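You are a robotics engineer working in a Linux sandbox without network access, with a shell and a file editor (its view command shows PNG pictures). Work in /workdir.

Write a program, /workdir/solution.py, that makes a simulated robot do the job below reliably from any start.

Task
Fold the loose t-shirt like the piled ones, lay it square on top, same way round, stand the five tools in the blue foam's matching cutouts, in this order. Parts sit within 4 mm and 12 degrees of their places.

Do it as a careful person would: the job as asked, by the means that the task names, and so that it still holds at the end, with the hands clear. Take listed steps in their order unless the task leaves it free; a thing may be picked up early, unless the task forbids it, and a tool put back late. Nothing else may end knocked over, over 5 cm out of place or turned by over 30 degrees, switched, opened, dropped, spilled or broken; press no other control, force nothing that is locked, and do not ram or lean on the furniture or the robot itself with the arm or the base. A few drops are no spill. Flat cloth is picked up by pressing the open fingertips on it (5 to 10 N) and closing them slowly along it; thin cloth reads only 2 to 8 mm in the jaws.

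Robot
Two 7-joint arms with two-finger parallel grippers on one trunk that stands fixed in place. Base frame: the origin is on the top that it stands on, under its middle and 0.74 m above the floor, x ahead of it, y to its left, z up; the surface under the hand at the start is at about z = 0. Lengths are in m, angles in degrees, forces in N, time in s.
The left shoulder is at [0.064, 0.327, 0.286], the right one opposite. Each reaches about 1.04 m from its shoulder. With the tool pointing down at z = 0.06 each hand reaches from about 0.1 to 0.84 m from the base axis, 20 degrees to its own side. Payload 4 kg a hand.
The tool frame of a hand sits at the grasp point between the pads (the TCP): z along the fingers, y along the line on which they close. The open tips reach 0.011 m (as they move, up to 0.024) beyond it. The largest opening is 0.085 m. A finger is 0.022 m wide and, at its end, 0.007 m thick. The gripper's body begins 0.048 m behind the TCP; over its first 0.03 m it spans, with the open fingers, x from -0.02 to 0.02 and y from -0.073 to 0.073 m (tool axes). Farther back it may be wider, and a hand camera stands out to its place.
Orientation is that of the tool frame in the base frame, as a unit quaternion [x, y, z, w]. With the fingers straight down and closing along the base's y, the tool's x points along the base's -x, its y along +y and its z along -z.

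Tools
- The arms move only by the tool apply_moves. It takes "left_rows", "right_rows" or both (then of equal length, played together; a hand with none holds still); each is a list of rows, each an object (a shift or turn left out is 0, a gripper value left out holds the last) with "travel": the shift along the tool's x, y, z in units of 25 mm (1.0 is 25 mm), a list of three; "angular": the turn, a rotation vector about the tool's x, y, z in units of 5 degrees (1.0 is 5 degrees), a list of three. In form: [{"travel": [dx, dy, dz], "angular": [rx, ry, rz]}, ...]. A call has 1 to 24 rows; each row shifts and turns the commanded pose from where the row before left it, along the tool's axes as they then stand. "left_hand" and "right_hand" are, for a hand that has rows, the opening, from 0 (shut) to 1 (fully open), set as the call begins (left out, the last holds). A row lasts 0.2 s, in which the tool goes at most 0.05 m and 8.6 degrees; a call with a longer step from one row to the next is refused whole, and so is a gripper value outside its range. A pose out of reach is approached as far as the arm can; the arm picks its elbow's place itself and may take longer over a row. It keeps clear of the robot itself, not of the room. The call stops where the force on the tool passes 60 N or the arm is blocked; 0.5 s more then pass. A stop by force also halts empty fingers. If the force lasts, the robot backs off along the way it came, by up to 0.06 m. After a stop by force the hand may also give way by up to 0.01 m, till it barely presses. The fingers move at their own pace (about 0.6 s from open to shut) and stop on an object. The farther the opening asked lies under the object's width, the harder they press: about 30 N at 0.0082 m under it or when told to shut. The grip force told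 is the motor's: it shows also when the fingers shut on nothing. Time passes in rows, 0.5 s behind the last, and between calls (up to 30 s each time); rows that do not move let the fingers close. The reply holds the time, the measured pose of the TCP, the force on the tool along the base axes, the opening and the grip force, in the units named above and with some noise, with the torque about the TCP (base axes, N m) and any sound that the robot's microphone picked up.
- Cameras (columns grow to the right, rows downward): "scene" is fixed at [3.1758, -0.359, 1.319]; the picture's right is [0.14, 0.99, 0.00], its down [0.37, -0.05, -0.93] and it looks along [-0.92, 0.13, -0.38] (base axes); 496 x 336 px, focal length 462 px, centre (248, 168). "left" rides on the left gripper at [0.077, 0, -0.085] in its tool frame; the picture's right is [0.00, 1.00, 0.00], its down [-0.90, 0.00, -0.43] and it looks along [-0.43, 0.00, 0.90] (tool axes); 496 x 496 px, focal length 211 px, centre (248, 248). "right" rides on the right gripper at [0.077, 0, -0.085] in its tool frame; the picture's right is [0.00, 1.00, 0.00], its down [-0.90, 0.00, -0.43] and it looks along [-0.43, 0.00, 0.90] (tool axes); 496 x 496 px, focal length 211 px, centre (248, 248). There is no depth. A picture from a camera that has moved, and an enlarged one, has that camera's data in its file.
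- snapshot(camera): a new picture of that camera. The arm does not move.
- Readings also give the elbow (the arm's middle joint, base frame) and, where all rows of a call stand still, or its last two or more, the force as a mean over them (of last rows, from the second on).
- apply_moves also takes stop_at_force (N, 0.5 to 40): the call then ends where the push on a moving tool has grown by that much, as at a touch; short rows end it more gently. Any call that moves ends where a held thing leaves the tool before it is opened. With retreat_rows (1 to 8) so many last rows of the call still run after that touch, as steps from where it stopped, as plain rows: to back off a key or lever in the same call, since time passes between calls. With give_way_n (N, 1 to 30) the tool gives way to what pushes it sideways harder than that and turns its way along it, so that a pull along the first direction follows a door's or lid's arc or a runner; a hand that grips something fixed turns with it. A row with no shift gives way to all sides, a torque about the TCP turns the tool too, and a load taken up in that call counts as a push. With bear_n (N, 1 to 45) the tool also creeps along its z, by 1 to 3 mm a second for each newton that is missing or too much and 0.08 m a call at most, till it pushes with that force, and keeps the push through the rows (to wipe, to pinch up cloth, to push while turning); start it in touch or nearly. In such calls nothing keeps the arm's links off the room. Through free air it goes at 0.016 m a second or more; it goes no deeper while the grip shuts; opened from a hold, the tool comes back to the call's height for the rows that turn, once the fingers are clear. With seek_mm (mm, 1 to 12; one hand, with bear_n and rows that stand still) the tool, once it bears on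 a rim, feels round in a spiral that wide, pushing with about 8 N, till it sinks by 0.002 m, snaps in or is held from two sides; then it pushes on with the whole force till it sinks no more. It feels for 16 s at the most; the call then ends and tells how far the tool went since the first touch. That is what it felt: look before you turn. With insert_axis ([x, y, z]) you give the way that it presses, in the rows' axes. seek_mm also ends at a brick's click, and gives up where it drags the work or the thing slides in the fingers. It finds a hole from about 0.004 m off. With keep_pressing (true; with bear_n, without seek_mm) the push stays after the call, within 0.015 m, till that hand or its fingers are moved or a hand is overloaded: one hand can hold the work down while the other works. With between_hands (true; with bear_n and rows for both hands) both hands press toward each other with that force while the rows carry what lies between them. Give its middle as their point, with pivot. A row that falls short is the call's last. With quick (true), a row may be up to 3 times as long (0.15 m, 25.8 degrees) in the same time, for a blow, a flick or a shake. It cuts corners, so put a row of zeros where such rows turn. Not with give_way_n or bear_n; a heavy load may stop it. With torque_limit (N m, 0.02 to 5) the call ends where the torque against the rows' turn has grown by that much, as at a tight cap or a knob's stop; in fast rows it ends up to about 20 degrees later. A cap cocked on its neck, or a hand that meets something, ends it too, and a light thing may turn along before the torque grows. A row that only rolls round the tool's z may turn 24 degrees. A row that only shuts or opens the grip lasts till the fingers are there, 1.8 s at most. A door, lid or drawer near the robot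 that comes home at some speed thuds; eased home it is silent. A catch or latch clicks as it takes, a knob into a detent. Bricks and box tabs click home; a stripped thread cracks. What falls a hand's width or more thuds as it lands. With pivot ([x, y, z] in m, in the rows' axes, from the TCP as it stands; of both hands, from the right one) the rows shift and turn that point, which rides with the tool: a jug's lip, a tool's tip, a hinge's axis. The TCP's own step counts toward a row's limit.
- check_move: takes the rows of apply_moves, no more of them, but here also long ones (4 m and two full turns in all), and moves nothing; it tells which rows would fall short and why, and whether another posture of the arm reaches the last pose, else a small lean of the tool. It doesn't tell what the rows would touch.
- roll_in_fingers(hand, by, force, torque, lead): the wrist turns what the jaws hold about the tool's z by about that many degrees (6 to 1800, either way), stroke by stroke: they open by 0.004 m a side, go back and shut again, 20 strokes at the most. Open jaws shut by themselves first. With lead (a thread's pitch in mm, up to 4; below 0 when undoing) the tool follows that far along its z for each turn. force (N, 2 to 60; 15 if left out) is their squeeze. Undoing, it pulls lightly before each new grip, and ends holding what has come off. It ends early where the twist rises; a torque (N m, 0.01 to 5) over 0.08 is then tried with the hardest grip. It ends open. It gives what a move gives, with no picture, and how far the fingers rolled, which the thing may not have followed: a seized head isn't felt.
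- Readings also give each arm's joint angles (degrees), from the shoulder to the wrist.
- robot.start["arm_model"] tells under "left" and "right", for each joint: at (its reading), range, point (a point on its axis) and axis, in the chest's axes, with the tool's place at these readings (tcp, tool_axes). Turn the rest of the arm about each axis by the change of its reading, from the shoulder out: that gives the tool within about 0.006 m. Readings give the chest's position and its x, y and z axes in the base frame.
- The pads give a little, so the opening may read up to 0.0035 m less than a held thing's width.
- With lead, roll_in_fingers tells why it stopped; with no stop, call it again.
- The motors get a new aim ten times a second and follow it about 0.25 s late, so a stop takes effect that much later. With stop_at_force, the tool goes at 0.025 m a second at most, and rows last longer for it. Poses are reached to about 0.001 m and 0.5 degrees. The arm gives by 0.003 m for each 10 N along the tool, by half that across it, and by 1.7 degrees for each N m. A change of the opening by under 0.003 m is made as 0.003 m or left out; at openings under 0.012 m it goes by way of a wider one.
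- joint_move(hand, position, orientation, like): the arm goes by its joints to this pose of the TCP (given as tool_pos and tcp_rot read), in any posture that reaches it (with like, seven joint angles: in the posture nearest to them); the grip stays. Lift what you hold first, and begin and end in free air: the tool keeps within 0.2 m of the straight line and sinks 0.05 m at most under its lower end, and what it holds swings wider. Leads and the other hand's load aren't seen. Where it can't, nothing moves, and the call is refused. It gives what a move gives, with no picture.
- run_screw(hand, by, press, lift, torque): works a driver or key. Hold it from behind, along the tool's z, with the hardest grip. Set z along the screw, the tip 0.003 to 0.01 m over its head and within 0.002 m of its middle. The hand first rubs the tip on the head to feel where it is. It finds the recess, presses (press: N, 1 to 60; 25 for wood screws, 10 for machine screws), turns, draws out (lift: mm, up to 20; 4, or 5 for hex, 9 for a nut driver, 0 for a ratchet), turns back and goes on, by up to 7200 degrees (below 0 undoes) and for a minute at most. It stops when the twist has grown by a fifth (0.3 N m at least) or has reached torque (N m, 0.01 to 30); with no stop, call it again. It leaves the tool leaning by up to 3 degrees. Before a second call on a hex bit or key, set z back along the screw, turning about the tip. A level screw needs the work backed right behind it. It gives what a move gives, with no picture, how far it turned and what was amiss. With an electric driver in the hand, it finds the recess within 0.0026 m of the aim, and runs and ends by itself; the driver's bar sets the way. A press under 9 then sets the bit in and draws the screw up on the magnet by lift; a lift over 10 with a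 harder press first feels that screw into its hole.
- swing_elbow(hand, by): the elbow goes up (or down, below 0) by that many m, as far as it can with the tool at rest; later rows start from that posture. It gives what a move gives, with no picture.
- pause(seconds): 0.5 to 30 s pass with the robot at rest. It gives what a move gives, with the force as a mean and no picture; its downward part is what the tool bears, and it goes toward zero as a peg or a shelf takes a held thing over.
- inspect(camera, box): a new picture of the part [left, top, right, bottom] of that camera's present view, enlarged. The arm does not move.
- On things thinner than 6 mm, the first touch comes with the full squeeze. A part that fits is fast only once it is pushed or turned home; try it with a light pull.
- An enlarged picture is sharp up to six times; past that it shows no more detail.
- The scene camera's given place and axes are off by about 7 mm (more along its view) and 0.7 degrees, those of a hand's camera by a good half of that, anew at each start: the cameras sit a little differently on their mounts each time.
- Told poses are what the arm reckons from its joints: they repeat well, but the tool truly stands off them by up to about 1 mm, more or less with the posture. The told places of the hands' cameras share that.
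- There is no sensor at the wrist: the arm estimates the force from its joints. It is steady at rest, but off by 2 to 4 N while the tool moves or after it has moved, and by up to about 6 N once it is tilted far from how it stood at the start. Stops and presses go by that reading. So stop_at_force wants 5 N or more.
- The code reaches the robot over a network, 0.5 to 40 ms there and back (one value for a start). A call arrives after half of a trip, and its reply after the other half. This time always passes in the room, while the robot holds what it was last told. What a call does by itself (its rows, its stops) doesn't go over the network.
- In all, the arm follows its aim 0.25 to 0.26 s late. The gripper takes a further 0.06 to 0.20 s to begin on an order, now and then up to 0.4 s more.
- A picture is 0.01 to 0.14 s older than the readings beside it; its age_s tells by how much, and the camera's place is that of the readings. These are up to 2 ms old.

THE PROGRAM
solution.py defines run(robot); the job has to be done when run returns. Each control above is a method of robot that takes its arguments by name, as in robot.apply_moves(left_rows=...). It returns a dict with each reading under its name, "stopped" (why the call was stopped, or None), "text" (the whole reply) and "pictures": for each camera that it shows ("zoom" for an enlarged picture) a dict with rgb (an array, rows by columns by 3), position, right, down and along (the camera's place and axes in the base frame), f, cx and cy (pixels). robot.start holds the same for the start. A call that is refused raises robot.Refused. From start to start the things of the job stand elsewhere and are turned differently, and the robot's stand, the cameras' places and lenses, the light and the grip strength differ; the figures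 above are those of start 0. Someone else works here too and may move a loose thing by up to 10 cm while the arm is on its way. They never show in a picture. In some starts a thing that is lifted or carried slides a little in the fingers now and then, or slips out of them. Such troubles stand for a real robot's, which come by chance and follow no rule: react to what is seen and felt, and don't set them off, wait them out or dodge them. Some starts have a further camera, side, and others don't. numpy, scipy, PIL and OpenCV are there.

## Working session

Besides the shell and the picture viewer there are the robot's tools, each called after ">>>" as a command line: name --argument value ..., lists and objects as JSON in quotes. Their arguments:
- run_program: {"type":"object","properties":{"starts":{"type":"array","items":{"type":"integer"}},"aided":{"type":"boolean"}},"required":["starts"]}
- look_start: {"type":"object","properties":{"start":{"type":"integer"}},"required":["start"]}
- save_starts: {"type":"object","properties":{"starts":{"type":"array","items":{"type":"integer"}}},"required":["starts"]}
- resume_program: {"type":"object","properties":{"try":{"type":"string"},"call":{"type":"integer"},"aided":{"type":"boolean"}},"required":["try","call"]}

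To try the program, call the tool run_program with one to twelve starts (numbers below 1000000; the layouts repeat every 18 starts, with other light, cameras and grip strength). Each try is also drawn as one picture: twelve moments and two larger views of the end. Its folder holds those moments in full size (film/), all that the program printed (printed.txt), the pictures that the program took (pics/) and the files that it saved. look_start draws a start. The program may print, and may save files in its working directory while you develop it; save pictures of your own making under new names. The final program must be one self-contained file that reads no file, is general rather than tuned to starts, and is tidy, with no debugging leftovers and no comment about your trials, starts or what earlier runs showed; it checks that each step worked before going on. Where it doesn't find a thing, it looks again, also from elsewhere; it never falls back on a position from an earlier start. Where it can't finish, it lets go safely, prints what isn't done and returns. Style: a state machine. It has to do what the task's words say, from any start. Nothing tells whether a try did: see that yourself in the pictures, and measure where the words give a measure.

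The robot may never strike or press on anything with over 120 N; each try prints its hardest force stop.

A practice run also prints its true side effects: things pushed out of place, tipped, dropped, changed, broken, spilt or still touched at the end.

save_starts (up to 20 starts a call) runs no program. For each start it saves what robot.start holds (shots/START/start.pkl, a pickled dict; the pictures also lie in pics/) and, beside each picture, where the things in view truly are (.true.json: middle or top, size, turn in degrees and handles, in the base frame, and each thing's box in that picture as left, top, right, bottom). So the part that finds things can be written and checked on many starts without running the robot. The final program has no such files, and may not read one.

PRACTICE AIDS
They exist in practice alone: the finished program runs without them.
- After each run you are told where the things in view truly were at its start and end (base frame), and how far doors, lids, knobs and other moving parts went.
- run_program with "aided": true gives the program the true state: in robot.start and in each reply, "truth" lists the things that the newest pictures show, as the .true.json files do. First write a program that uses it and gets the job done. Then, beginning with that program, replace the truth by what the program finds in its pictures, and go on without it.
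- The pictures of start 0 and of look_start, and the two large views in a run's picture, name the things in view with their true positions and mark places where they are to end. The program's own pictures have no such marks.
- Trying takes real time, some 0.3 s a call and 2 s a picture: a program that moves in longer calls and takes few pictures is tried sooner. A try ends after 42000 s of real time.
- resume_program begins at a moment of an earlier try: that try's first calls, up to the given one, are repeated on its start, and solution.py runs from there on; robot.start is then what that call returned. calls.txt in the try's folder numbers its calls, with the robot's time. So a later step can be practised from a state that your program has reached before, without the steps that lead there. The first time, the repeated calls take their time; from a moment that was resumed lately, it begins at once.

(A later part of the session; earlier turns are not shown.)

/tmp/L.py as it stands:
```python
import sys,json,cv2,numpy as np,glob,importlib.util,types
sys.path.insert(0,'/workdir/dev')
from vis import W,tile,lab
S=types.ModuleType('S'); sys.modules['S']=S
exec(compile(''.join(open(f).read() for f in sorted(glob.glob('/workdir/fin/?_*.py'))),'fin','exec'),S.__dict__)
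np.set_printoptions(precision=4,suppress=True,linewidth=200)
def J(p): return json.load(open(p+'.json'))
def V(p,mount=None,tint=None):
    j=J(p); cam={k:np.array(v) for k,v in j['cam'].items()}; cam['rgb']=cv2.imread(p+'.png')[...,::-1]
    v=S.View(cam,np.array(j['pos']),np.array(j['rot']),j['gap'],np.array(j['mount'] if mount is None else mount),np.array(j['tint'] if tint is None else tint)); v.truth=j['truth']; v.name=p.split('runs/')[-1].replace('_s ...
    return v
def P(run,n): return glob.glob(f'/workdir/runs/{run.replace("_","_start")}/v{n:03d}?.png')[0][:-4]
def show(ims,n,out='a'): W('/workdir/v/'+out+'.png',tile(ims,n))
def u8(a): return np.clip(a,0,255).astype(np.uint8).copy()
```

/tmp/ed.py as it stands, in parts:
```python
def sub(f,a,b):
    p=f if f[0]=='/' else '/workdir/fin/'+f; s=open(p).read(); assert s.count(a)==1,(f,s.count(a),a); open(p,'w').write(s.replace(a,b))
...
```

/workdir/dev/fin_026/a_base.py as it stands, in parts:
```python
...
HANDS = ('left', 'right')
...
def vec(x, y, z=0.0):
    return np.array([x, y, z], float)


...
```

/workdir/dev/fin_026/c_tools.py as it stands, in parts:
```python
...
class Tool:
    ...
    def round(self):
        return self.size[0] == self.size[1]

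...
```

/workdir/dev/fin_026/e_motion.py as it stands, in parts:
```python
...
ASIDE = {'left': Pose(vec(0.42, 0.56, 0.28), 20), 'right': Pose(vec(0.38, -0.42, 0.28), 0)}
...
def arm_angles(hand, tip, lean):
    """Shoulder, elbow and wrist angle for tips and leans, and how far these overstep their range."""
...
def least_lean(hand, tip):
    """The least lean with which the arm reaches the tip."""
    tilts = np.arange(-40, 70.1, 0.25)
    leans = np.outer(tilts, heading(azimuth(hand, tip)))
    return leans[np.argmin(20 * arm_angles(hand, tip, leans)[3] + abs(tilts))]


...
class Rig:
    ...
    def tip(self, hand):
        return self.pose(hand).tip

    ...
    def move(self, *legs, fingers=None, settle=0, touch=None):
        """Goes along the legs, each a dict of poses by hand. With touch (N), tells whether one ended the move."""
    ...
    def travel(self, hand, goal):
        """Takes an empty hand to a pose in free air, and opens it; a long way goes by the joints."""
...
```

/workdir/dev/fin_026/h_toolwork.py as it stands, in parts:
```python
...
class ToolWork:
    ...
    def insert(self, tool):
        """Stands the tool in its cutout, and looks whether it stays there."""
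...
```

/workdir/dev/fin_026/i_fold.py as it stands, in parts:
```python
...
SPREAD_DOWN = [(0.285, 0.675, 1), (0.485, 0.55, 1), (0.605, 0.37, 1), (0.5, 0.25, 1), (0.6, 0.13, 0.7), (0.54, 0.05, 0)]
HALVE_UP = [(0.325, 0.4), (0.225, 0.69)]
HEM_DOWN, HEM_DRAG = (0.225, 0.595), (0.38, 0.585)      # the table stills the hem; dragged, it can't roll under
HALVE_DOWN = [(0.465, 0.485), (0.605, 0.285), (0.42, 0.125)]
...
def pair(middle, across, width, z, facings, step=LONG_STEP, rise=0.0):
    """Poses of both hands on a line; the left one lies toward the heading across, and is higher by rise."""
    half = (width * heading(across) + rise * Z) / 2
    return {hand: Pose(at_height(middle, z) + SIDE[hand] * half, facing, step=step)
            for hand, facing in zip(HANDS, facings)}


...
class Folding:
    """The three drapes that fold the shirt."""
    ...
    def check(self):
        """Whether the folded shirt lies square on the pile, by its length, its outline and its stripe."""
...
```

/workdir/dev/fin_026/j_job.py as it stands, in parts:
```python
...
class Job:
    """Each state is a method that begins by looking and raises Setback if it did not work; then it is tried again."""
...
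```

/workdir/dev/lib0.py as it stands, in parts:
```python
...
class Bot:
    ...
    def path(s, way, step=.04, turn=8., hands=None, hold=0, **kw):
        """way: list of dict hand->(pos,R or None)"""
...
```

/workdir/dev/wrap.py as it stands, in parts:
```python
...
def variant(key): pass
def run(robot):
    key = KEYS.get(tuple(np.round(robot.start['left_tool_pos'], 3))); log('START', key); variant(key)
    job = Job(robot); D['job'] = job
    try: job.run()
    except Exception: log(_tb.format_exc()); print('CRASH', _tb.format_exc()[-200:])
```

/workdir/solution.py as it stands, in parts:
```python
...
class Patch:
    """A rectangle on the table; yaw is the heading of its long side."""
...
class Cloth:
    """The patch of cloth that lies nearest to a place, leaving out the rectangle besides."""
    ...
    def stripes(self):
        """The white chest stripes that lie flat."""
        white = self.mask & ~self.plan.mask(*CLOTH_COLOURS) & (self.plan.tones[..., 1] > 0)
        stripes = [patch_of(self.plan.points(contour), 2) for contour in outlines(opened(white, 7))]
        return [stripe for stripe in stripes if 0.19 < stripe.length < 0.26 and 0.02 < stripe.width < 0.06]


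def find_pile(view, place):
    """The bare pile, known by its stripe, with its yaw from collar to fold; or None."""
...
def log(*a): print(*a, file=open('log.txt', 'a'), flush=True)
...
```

View /workdir/v/b.png

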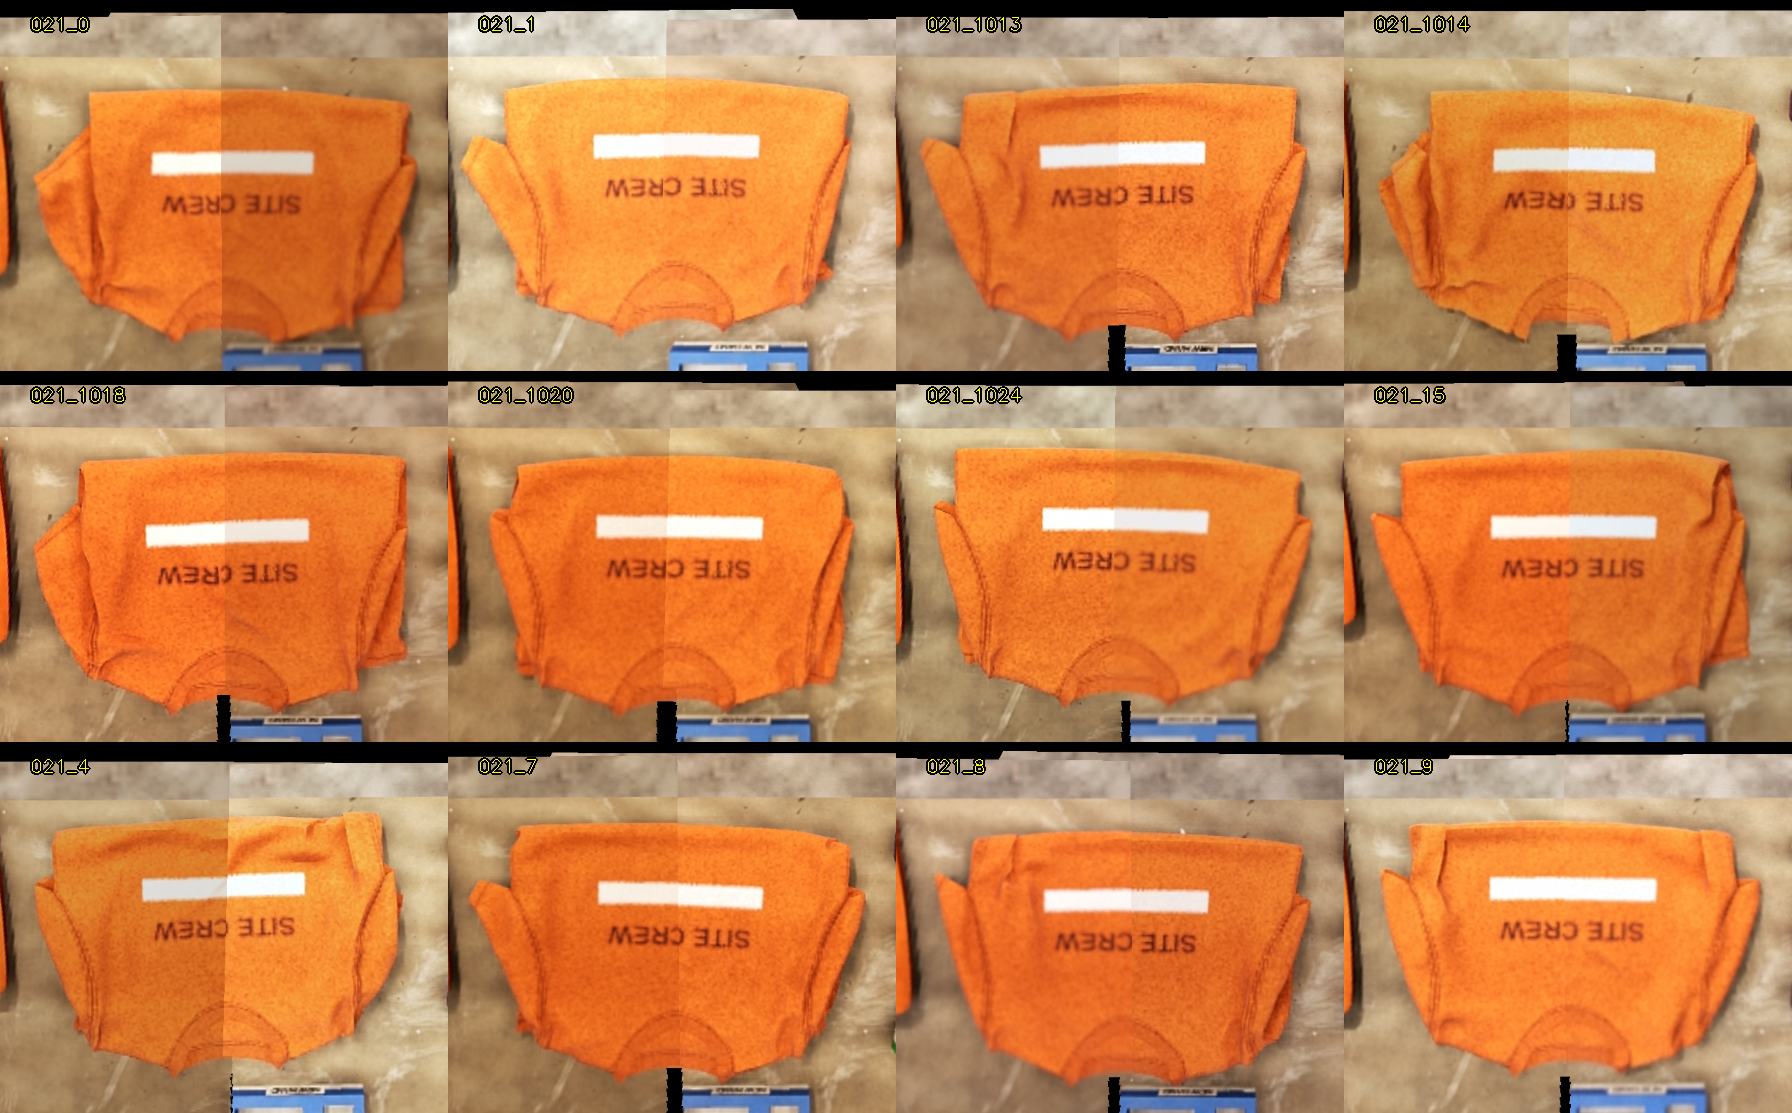

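View /workdir/v/a.png

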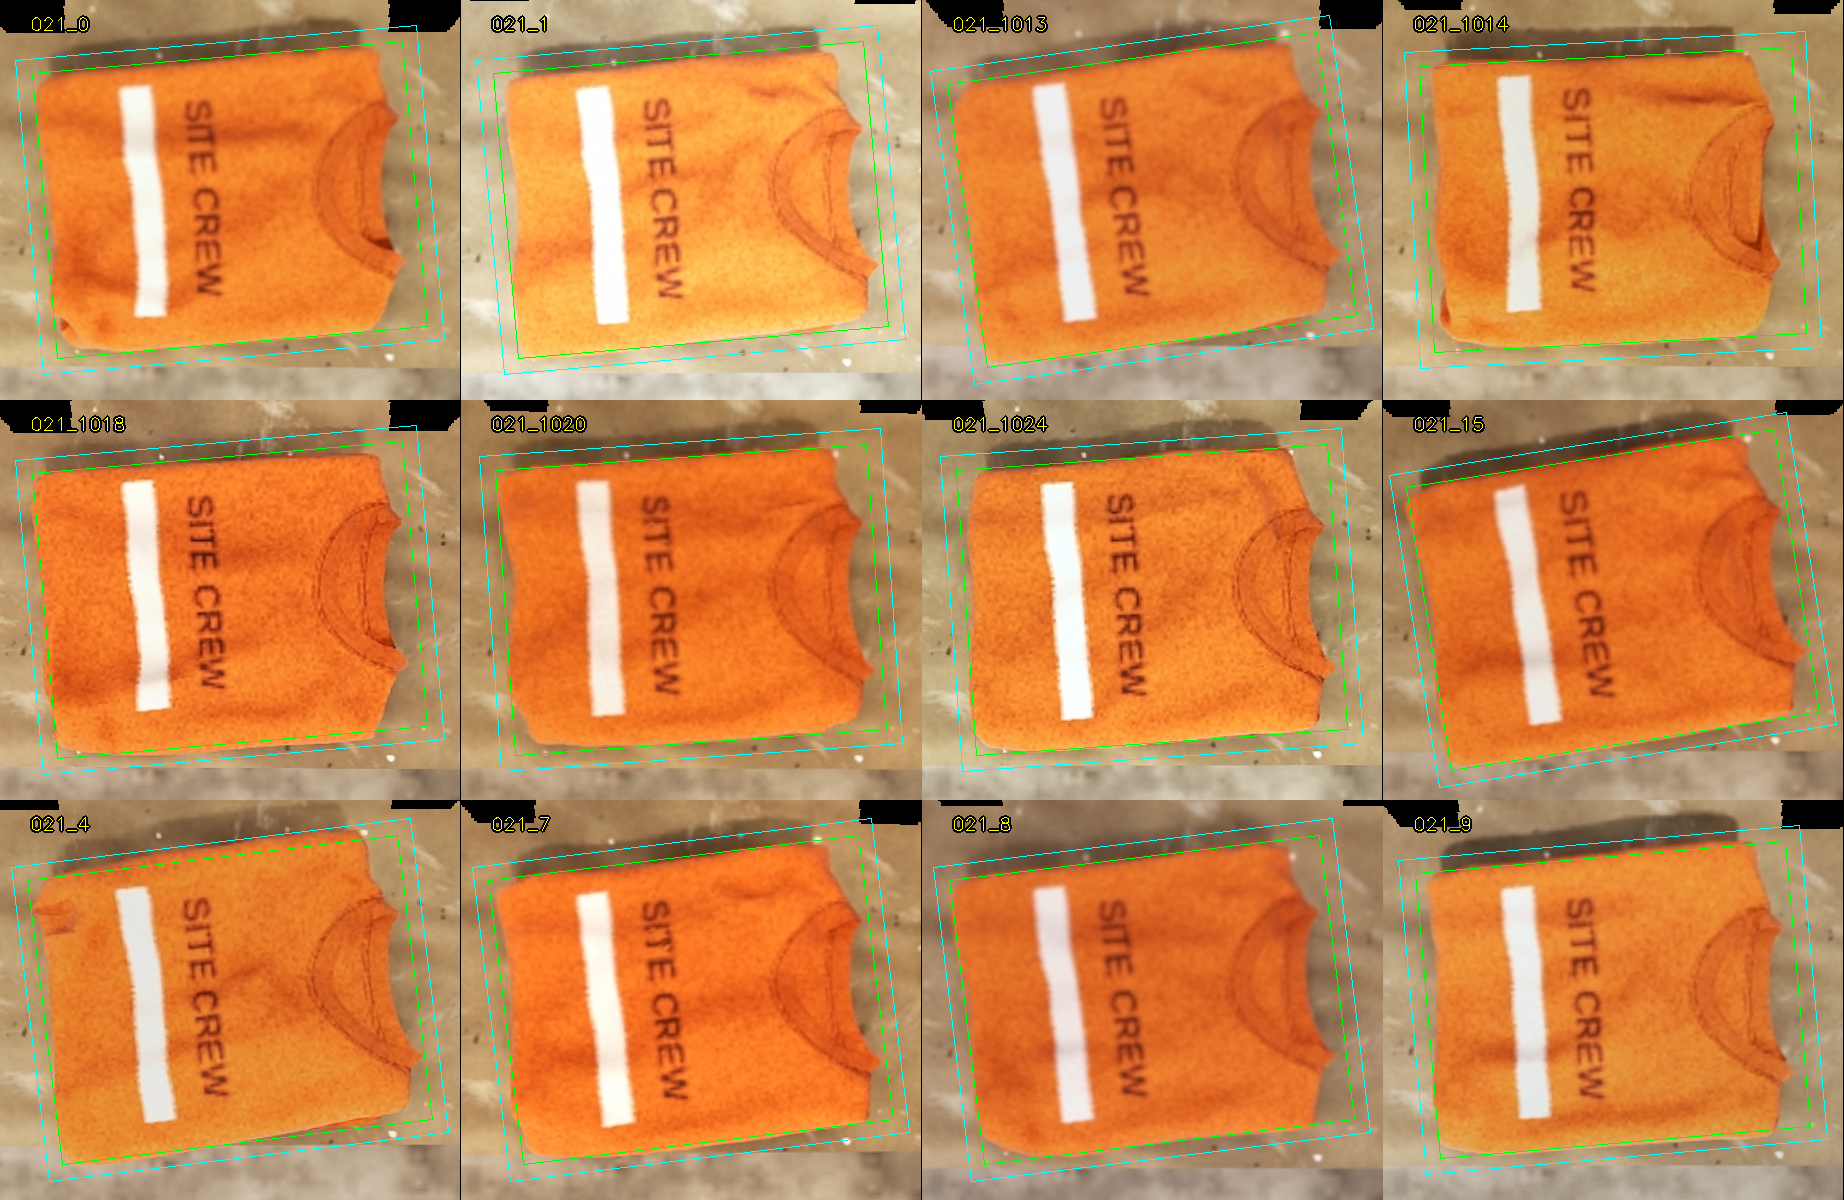

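```bash
cd /workdir; python3 - <<'E'
import sys; sys.path.insert(0,'/tmp')
from ed import *
sub('i_fold.py',"HALVE_UP = [(0.325, 0.4), (0.225, 0.69)]","HALVE_UP = [(0.32, 0.4), (0.2, 0.69)]")
sub('i_fold.py',"(0.225, 0.595), (0.38, 0.585) ","(0.2, 0.595), (0.356, 0.576) ")
open('dev/x9.py','w').write('''
def run(robot):
    job = Job(robot); D['job'] = job; rig = job.rig
    for h in HANDS: rig.travel(h, ASIDE[h])
    for h, p in pair(vec(.42, 0), 90, .34, .3, (0, 0)).items(): rig.travel(h, p)
    for width in (.37, .35):
        for h, p in pair(vec(.36, 0), 90, width, .16, (-180, 180)).items(): rig.travel(h, p)
        for x, z in HALVE_UP + [(.18, .69), (.18, .595), HEM_DOWN, HEM_DRAG] + HALVE_DOWN:
            goal = pair(vec(x, -.015), 90, width, z, (-180, 180), rise=.01)
            try: rig.move(goal)
            except Setback as e: print(e)
            if z > .5: print(x, z, *[f"{np.linalg.norm(rig.tip(h)-goal[h].tip)*1000:.0f}mm {np.round(rig.now[h+'_joint angles']).astype(int)}" for h in HANDS])
''')
E
python3 dev/mk2.py wrap.py x9.py
```

```text
(no output)
```

>>> run_program --starts '[2004,3015]' --aided true

```text
start 2004: the program ran to its end; ended at 77 s after 32 calls; force stops 0; side effects: none; picture: runs/027_start2004/film.png
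truly, at the start (base frame, m): crew t-shirt middle [0.312, 0.27, 0.014], its own corners (two of the hem, then the upper outer ends) [[0.533, 0.091, 0.002], [0.529, 0.463, 0.002], [0.197, 0.535, 0.009], [0.213, 0.056, 0.002]], the middle of its top edge [0.171, 0.276, 0.002], 43% lying open; earplug jar middle [0.503, 0.014, 0.029], turned 85.0 degrees; pocket tape middle [0.472, -0.237, 0.017], turned -17.0 degrees; pocket level middle [0.507, -0.106, 0.017], turned -113.0 degrees; lockout padlock middle [0.527, 0.767, 0.038], turned 115.0 degrees; penlight middle [0.504, 0.633, 0.036], turned 178.0 degrees; folded crew t-shirt middle [0.254, 0.752, 0.029], turned 85.0 degrees; folded crew t-shirt middle [0.25, 0.766, 0.009], turned 82.0 degrees; tool foam middle [0.31, -0.105, 0.011], turned 90.0 degrees
truly, at the end (base frame, m): crew t-shirt middle [0.312, 0.27, 0.014], its own corners (two of the hem, then the upper outer ends) [[0.533, 0.091, 0.002], [0.529, 0.463, 0.002], [0.197, 0.535, 0.009], [0.213, 0.056, 0.002]], the middle of its top edge [0.171, 0.276, 0.002], 43% lying open; earplug jar middle [0.503, 0.014, 0.029], turned 85.0 degrees; pocket tape middle [0.472, -0.237, 0.017], turned -17.0 degrees; pocket level middle [0.507, -0.106, 0.017], turned -113.0 degrees; lockout padlock middle [0.527, 0.767, 0.038], turned 115.0 degrees; penlight middle [0.504, 0.633, 0.036], turned 178.0 degrees; tool foam middle [0.31, -0.105, 0.011], turned 90.0 degrees
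0.2 0.69 2mm [ 33 -21   0  50 -10 112 139] 1mm [ 36 -20   0  48  -4 118 141]
0.18 0.69 1mm [ 37 -20   0  46 -11 117 136] 20mm [ 38 -20   0  48  -3 118 140]
0.18 0.595 1mm [ 37 -26  -2  70  -9 107 137] 1mm [ 40 -30   0  74  -5 106 138]
0.2 0.595 1mm [ 37 -24  -1  69  -6 106 138] 1mm [ 39 -27   0  72  -2 106 140]
0.356 0.576 2mm [ 35  -5   5  58   2 106 151] 2mm [ 39  -7  12  61   3 106 154]
0.2 0.69 2mm [ 38 -22   0  53  -9 109 136] 2mm [ 44 -20   0  49  -1 116 136]
0.18 0.69 1mm [ 39 -20   0  49 -11 114 134] 10mm [ 44 -20   0  48  -2 118 135]
0.18 0.595 1mm [ 37 -25  -3  70  -9 107 136] 0mm [ 44 -29   0  73  -3 106 134]
0.2 0.595 0mm [ 37 -23  -2  69  -7 106 138] 1mm [ 44 -26   0  72   0 106 136]
0.356 0.576 2mm [ 35  -4   4  58   1 106 150] 1mm [ 44  -6  15  61   3 106 152]

start 3015: the program ran to its end; ended at 76 s after 32 calls; force stops 0; side effects: none; picture: runs/027_start3015/film.png
truly, at the start (base frame, m): crew t-shirt middle [0.355, 0.238, 0.014], its own corners (two of the hem, then the upper outer ends) [[0.583, 0.068, 0.002], [0.564, 0.44, 0.002], [0.23, 0.498, 0.009], [0.264, 0.02, 0.002]], the middle of its top edge [0.214, 0.239, 0.002], 43% lying open; earplug jar middle [0.466, -0.135, 0.029], turned -81.0 degrees; pocket tape middle [0.436, 0.02, 0.017], turned 53.0 degrees; pocket level middle [0.556, -0.048, 0.017], turned 32.0 degrees; lockout padlock middle [0.437, 0.489, 0.038], turned -10.0 degrees; penlight middle [0.566, 0.612, 0.036], turned -45.0 degrees; folded crew t-shirt middle [0.28, 0.755, 0.029], turned 97.0 degrees; folded crew t-shirt middle [0.275, 0.755, 0.009], turned 94.0 degrees; tool foam middle [0.31, -0.105, 0.011], turned 90.0 degrees
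truly, at the end (base frame, m): crew t-shirt middle [0.355, 0.238, 0.014], its own corners (two of the hem, then the upper outer ends) [[0.583, 0.068, 0.002], [0.564, 0.44, 0.002], [0.23, 0.498, 0.009], [0.264, 0.02, 0.002]], the middle of its top edge [0.214, 0.239, 0.002], 43% lying open; earplug jar middle [0.466, -0.135, 0.029], turned -81.0 degrees; pocket tape middle [0.436, 0.02, 0.017], turned 53.0 degrees; pocket level middle [0.556, -0.048, 0.017], turned 32.0 degrees; lockout padlock middle [0.437, 0.489, 0.038], turned -10.0 degrees; penlight middle [0.566, 0.612, 0.036], turned -45.0 degrees; tool foam middle [0.31, -0.105, 0.011], turned 90.0 degrees
0.2 0.69 3mm [ 32 -21   0  50 -11 112 140] 1mm [ 41 -20   0  48  -1 117 138]
0.18 0.69 1mm [ 33 -20   0  47 -13 117 137] 21mm [ 41 -20   0  48  -1 117 138]
0.18 0.595 2mm [ 33 -26  -2  70 -10 107 139] 1mm [ 42 -30   0  74  -3 106 136]
0.2 0.595 1mm [ 33 -24  -2  69  -8 106 140] 0mm [ 42 -27   0  72  -1 106 138]
0.356 0.576 1mm [ 32  -5   3  58   1 106 151] 0mm [ 42  -7  14  61   3 106 154]
0.2 0.69 0mm [ 35 -22   0  53 -10 109 138] 1mm [ 41 -21   0  50  -2 115 137]
0.18 0.69 1mm [ 36 -21   0  49 -13 114 135] 9mm [ 46 -20   0  48  -1 117 134]
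0.18 0.595 1mm [ 34 -25  -3  70 -10 107 137] 1mm [ 46 -29   0  73  -1 106 133]
0.2 0.595 1mm [ 34 -23  -3  68  -8 106 139] 0mm [ 47 -26   1  72   1 106 134]
0.356 0.576 2mm [ 33  -4   2  57   0 106 150] 1mm [ 46  -6  16  61   3 106 152]
```

```bash
cd /workdir; python3 - <<'E'
import sys; sys.path.insert(0,'/tmp')
from L import *
for x,z in ((.18,.69),(.2,.69),(.225,.69),(.21,.68),(.21,.675),(.205,.67),(.215,.68)):
    for w in (.37,.39):
        tip=S.vec(x,-.015-w/2,z-.005); l=S.least_lean('right',tip); print(x,z,w,np.round(S.arm_angles('right',tip,l),1),np.linalg.norm(l).round(1),end=' | ')
    print()
E
```

```text
0.18 0.69 0.37 [-18.8  44.4 122.4  16.4] 32.0 | 0.18 0.69 0.39 [-18.   42.4 125.   19. ] 30.5 | 
0.2 0.69 0.37 [-20.2  48.  117.5  11.5] 34.8 | 0.2 0.69 0.39 [-19.6  46.3 119.8  13.8] 33.5 | 
0.225 0.69 0.37 [-22.6  53.5 110.1   4.1] 39.0 | 0.225 0.69 0.39 [-21.7  51.5 112.6   6.6] 37.5 | 
0.21 0.68 0.37 [-22.7  53.9 112.3   6.3] 36.5 | 0.21 0.68 0.39 [-21.9  52.1 114.9   8.9] 35.0 | 
0.21 0.675 0.37 [-23.4  55.6 111.3   5.3] 36.5 | 0.21 0.675 0.39 [-22.6  53.8 113.8   7.8] 35.0 | 
0.205 0.67 0.37 [-23.6  56.2 111.9   5.9] 35.5 | 0.205 0.67 0.39 [-23.   54.7 114.1   8.1] 34.2 | 
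0.215 0.68 0.37 [-23.1  54.8 111.    5. ] 37.2 | 0.215 0.68 0.39 [-22.3  53.  113.5   7.5] 35.8 | 
```

```bash
cd /workdir; python3 - <<'E'
import sys; sys.path.insert(0,'/tmp')
from ed import *
sub('i_fold.py',"HALVE_UP = [(0.32, 0.4), (0.2, 0.69)]","HALVE_UP = [(0.32, 0.4), (0.212, 0.68)]")
sub('i_fold.py',"(0.2, 0.595), (0.356, 0.576) ","(0.205, 0.595), (0.356, 0.576)")
E
python3 dev/mk2.py; python3 dev/names.py; awk 'length>120{print FILENAME": "FNR": "length}' solution.py; grep -nE "truth|open\(|pickle|json|TODO|debug" solution.py; grep -n "print(" solution.py; grep -nE "#" solution.py | grep -v -- "-----" | cut -c1-170; sed -n '/def retint/,/def past_the_hand/p' solution.py
cat > /tmp/ck.py <<'E'
import sys,re; sys.path.insert(0,'/tmp')
from L import *
for d in sorted(glob.glob('/workdir/runs/026_start*')+glob.glob('/workdir/runs/021_start*')):
    run=d[14:].replace('_start','_'); txt=open(d+'/log.txt').read().replace('np.float64','').replace('array','')
    if 'topview' not in txt: continue
    n=int(re.search(r'topview v(\d+)',txt)[1]); m=list(re.finditer(r'   pile v(\d+) \[(.*?)\] (\S+)',txt[:txt.index('topview')]))[-1]
    pile=S.Patch(np.array(m[2].split(),float),float(m[3]),.372,.286)
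    f=S.Folding(types.SimpleNamespace(rig=None,pile=pile,look=lambda *a:V(P(run,n)))); f.length=.37
    try: f.check(); r='ok'
    except S.Setback as e: r=str(e)
    p=S.find_pile(V(P(run,int(m[1]))),pile.centre); k=int(re.search(r'SHIRT v(\d+)',txt[txt.index('STATE lay_on_pile'):])[1])
    st=S.Cloth([V(P(run,k-1)),V(P(run,k))],S.vec(.4,-.015),.005,pile).stripes()
    print(run,r,((p.centre-pile.centre)*1000).round(1),round(p.yaw-pile.yaw,1),[(round(s.length,3),round(s.width,3)) for s in st])
E
python3 /tmp/ck.py | sed 's/np.float64//g'
```

```text
undefined set()
unused {'stand_tools', 'park_tools', 'clear_foam', 'pat_fold', 'survey', 'retire', 'return_pile', 'return_foam', 'check_fold', 'fetch_pile'}
384:    def footprint(self):
1704:                print(f'{state}: {setback}')
1710:        print('Not done: ' + '; '.join(undone) if undone else 'Done.')
21:TABLE = (-0.17, 0.60, -0.40, 1.00)      # regions are (x from, x to, y from, y to)
92:# Tests on r = log(red / green) and b = log(blue / green), which are 0 on the table,
93:# and on the brightness v, which is 1 there.
108:FULL_SCALE = 245        # a channel that reads more may be overexposed
161:        r[(red > FULL_SCALE) & (green < max(195, 0.87 * tint[2])) & (b < -0.17) & (r < 0.3)] = 0.3    # glaring orange
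162:        b[(green > FULL_SCALE) & (b < -0.1) & (b > -0.5)] = -0.5                                      # glaring yellow
265:    cutouts: dict       # a Patch for each tool
292:    for value in (blueness, light):     # the walls are blue too, but darker than the top near them
331:    size: tuple         # length, width and height when it stands
332:    grip: float         # how far above its foot the fingertips take it
333:    parts: list         # (colour, corners over its foot) of convex parts, the most telling first
334:    marks: tuple = ()   # further colours that show on it
346:BUTTON_RADIUS, RING_HEIGHT = 0.007, 0.018      # of the penlight
469:    black = colour_mask(view.tones, 'dark', 'white').astype(float)     # glare turns it grey
519:# The top edge of a flat shirt: distance from its middle line, and from the collar's tips downward.
523:STRIPE_ON_PILE = 0.093      # from the pile's middle toward its folded end
843:# Places from which the whole table can be searched, those where things mostly lie first.
995:# The left hand pushes the pile with its two open fingers. Places are complex here, and angles in radians.
996:HEAVY_END = 0.02        # how far the pile's weight lies from its middle, toward the fold
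997:GYRATION = 0.019        # the squared radius of gyration of that weight
1014:    course: float       # in the pile's own frame
1129:# Where a tool is tried on its cutout, in mm along and across the fingers' pads.
1139:    width: float        # between the pads
1140:    pad: float          # height of the pads' middle over the tool's foot
1141:    tilt: float         # lean of the fingers toward where the camera faces
1142:    facing: float       # of the hand when it takes the tool
1143:    ahead: float = 0.0  # of the pads' middle, from the tool's, toward where the camera faces
1343:            period = 360 if abs(sighting.axes[:, 2] @ heading(yaw)) > 0.9 else 180      # 180: either end may go up
1467:SHIRT_LENGTH = 0.654        # from the hem to the collar's tips, less what the fold takes
1470:HALVE_RISE = 0.01           # of the left shoulder over the right one: it lengthens the side that is folded first
1471:SIDE_LINE = 0.138           # from the shirt's middle to the line by which it is hung for the side folds
1473:FOLD_LEAN = 30              # the right hand has to lean this much over the pile, so it takes the fold leaning
1476:# Ways of the fingertips in the drapes. SPREAD: (x, z, share of the sag that a bunched corner is given).
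1480:HEM_DOWN, HEM_DRAG = (0.205, 0.595), (0.356, 0.576)     # the table stills the hem; dragged, it can't roll under
1482:PILE_OUT = [(-0.11, 0.41), (-0.04, 0.335), (0.2, 0.31)]     # (across the pile, z)
1484:PATS = [vec(0.165, 0.115), vec(0.12, 0.125), vec(0.165, -0.115)]        # in the pile's frame
1509:        self.length = None          # of the halved shirt
1510:        self.hem_depth = 0.09       # how far under the collar's tips the hem of the halved shirt lies
1671:    # state: (tries, next state, next state once the tries are used up, what is then left undone)
    def retint(self, tint):
        smooth = cv2.GaussianBlur(self.rgb, (0, 0), 0.5 + self.focal / 1000)
        r, b = np.moveaxis(chroma(smooth) - tint[:2], -1, 0)
        red, green, _ = np.moveaxis(smooth, -1, 0)
        r[(red > FULL_SCALE) & (green < max(195, 0.87 * tint[2])) & (b < -0.17) & (r < 0.3)] = 0.3    # glaring orange
        b[(green > FULL_SCALE) & (b < -0.1) & (b > -0.5)] = -0.5                                      # glaring yellow
        self.tones = np.dstack([r, b, smooth.max(axis=2) / tint[2]]).astype(np.float32)

    def past_the_hand(self, tcp, axes, gap):
021_0 ok [-0.1 -0.1  0. ] 0.0 [((0.232), (0.035))]
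021_1 ok [0.3 0.  0. ] -0.1 [((0.235), (0.034))]
021_1013 ok [0.1 0.  0. ] 0.0 [((0.236), (0.033))]
021_1014 ok [ 0.1 -0.   0. ] 0.0 [((0.23), (0.034))]
021_1018 ok [-0.   0.1  0. ] 0.0 [((0.233), (0.033))]
021_1020 ok [ 0. -0.  0.] 0.0 [((0.238), (0.033))]
021_1024 ok [0.2 0.1 0. ] -0.0 [((0.237), (0.034))]
021_15 ok [0.1 0.  0. ] -0.0 [((0.237), (0.033))]
021_4 ok [0.1 0.  0. ] -0.0 [((0.231), (0.033))]
021_7 ok [-0.3 -0.1  0. ] 0.2 [((0.235), (0.034))]
021_8 ok [-0.4 -0.   0. ] 0.2 [((0.235), (0.034))]
021_9 ok [-0.  0.  0.] -0.0 [((0.238), (0.034))]
026_2008 ok [0.1 0.1 0. ] -0.1 [((0.233), (0.034))]
026_2016 ok [-0. -0.  0.] -0.0 [((0.232), (0.034))]
026_3006 ok [ 0. -0.  0.] 0.0 [((0.237), (0.035))]
026_3015 ok [0. 0. 0.] 0.0 [((0.233), (0.032))]
026_3019 ok [0.2 0.  0. ] -0.1 [((0.234), (0.033))]
026_3042 ok [0.1 0.1 0. ] -0.0 [((0.228), (0.032))]
026_3054 ok [0. 0. 0.] -0.1 [((0.231), (0.033))]
026_3056 ok [-0.   0.1  0. ] 0.0 [((0.23), (0.033))]
026_313 the shirt does not lie square on the pile [0.3 0.1 0. ] -0.2 [((0.228), (0.035))]
026_349 ok [0.1 0.  0. ] 0.0 [((0.232), (0.032))]
026_97 ok [0.1 0.2 0. ] -0.2 [((0.23), (0.032))]
```

```bash
cd /workdir; ls; wc solution.py; python3 -c "import ast;ast.parse(open('solution.py').read())"; grep -n "truth\|open(" solution.py | head; cp solution.py dev/solution_clean_028.py; ls tries 2>/dev/null | tail -5
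```

```text
dev
fin
pics
runs
shots
solution.py
start0
v
 1796 10337 88375 solution.py
```

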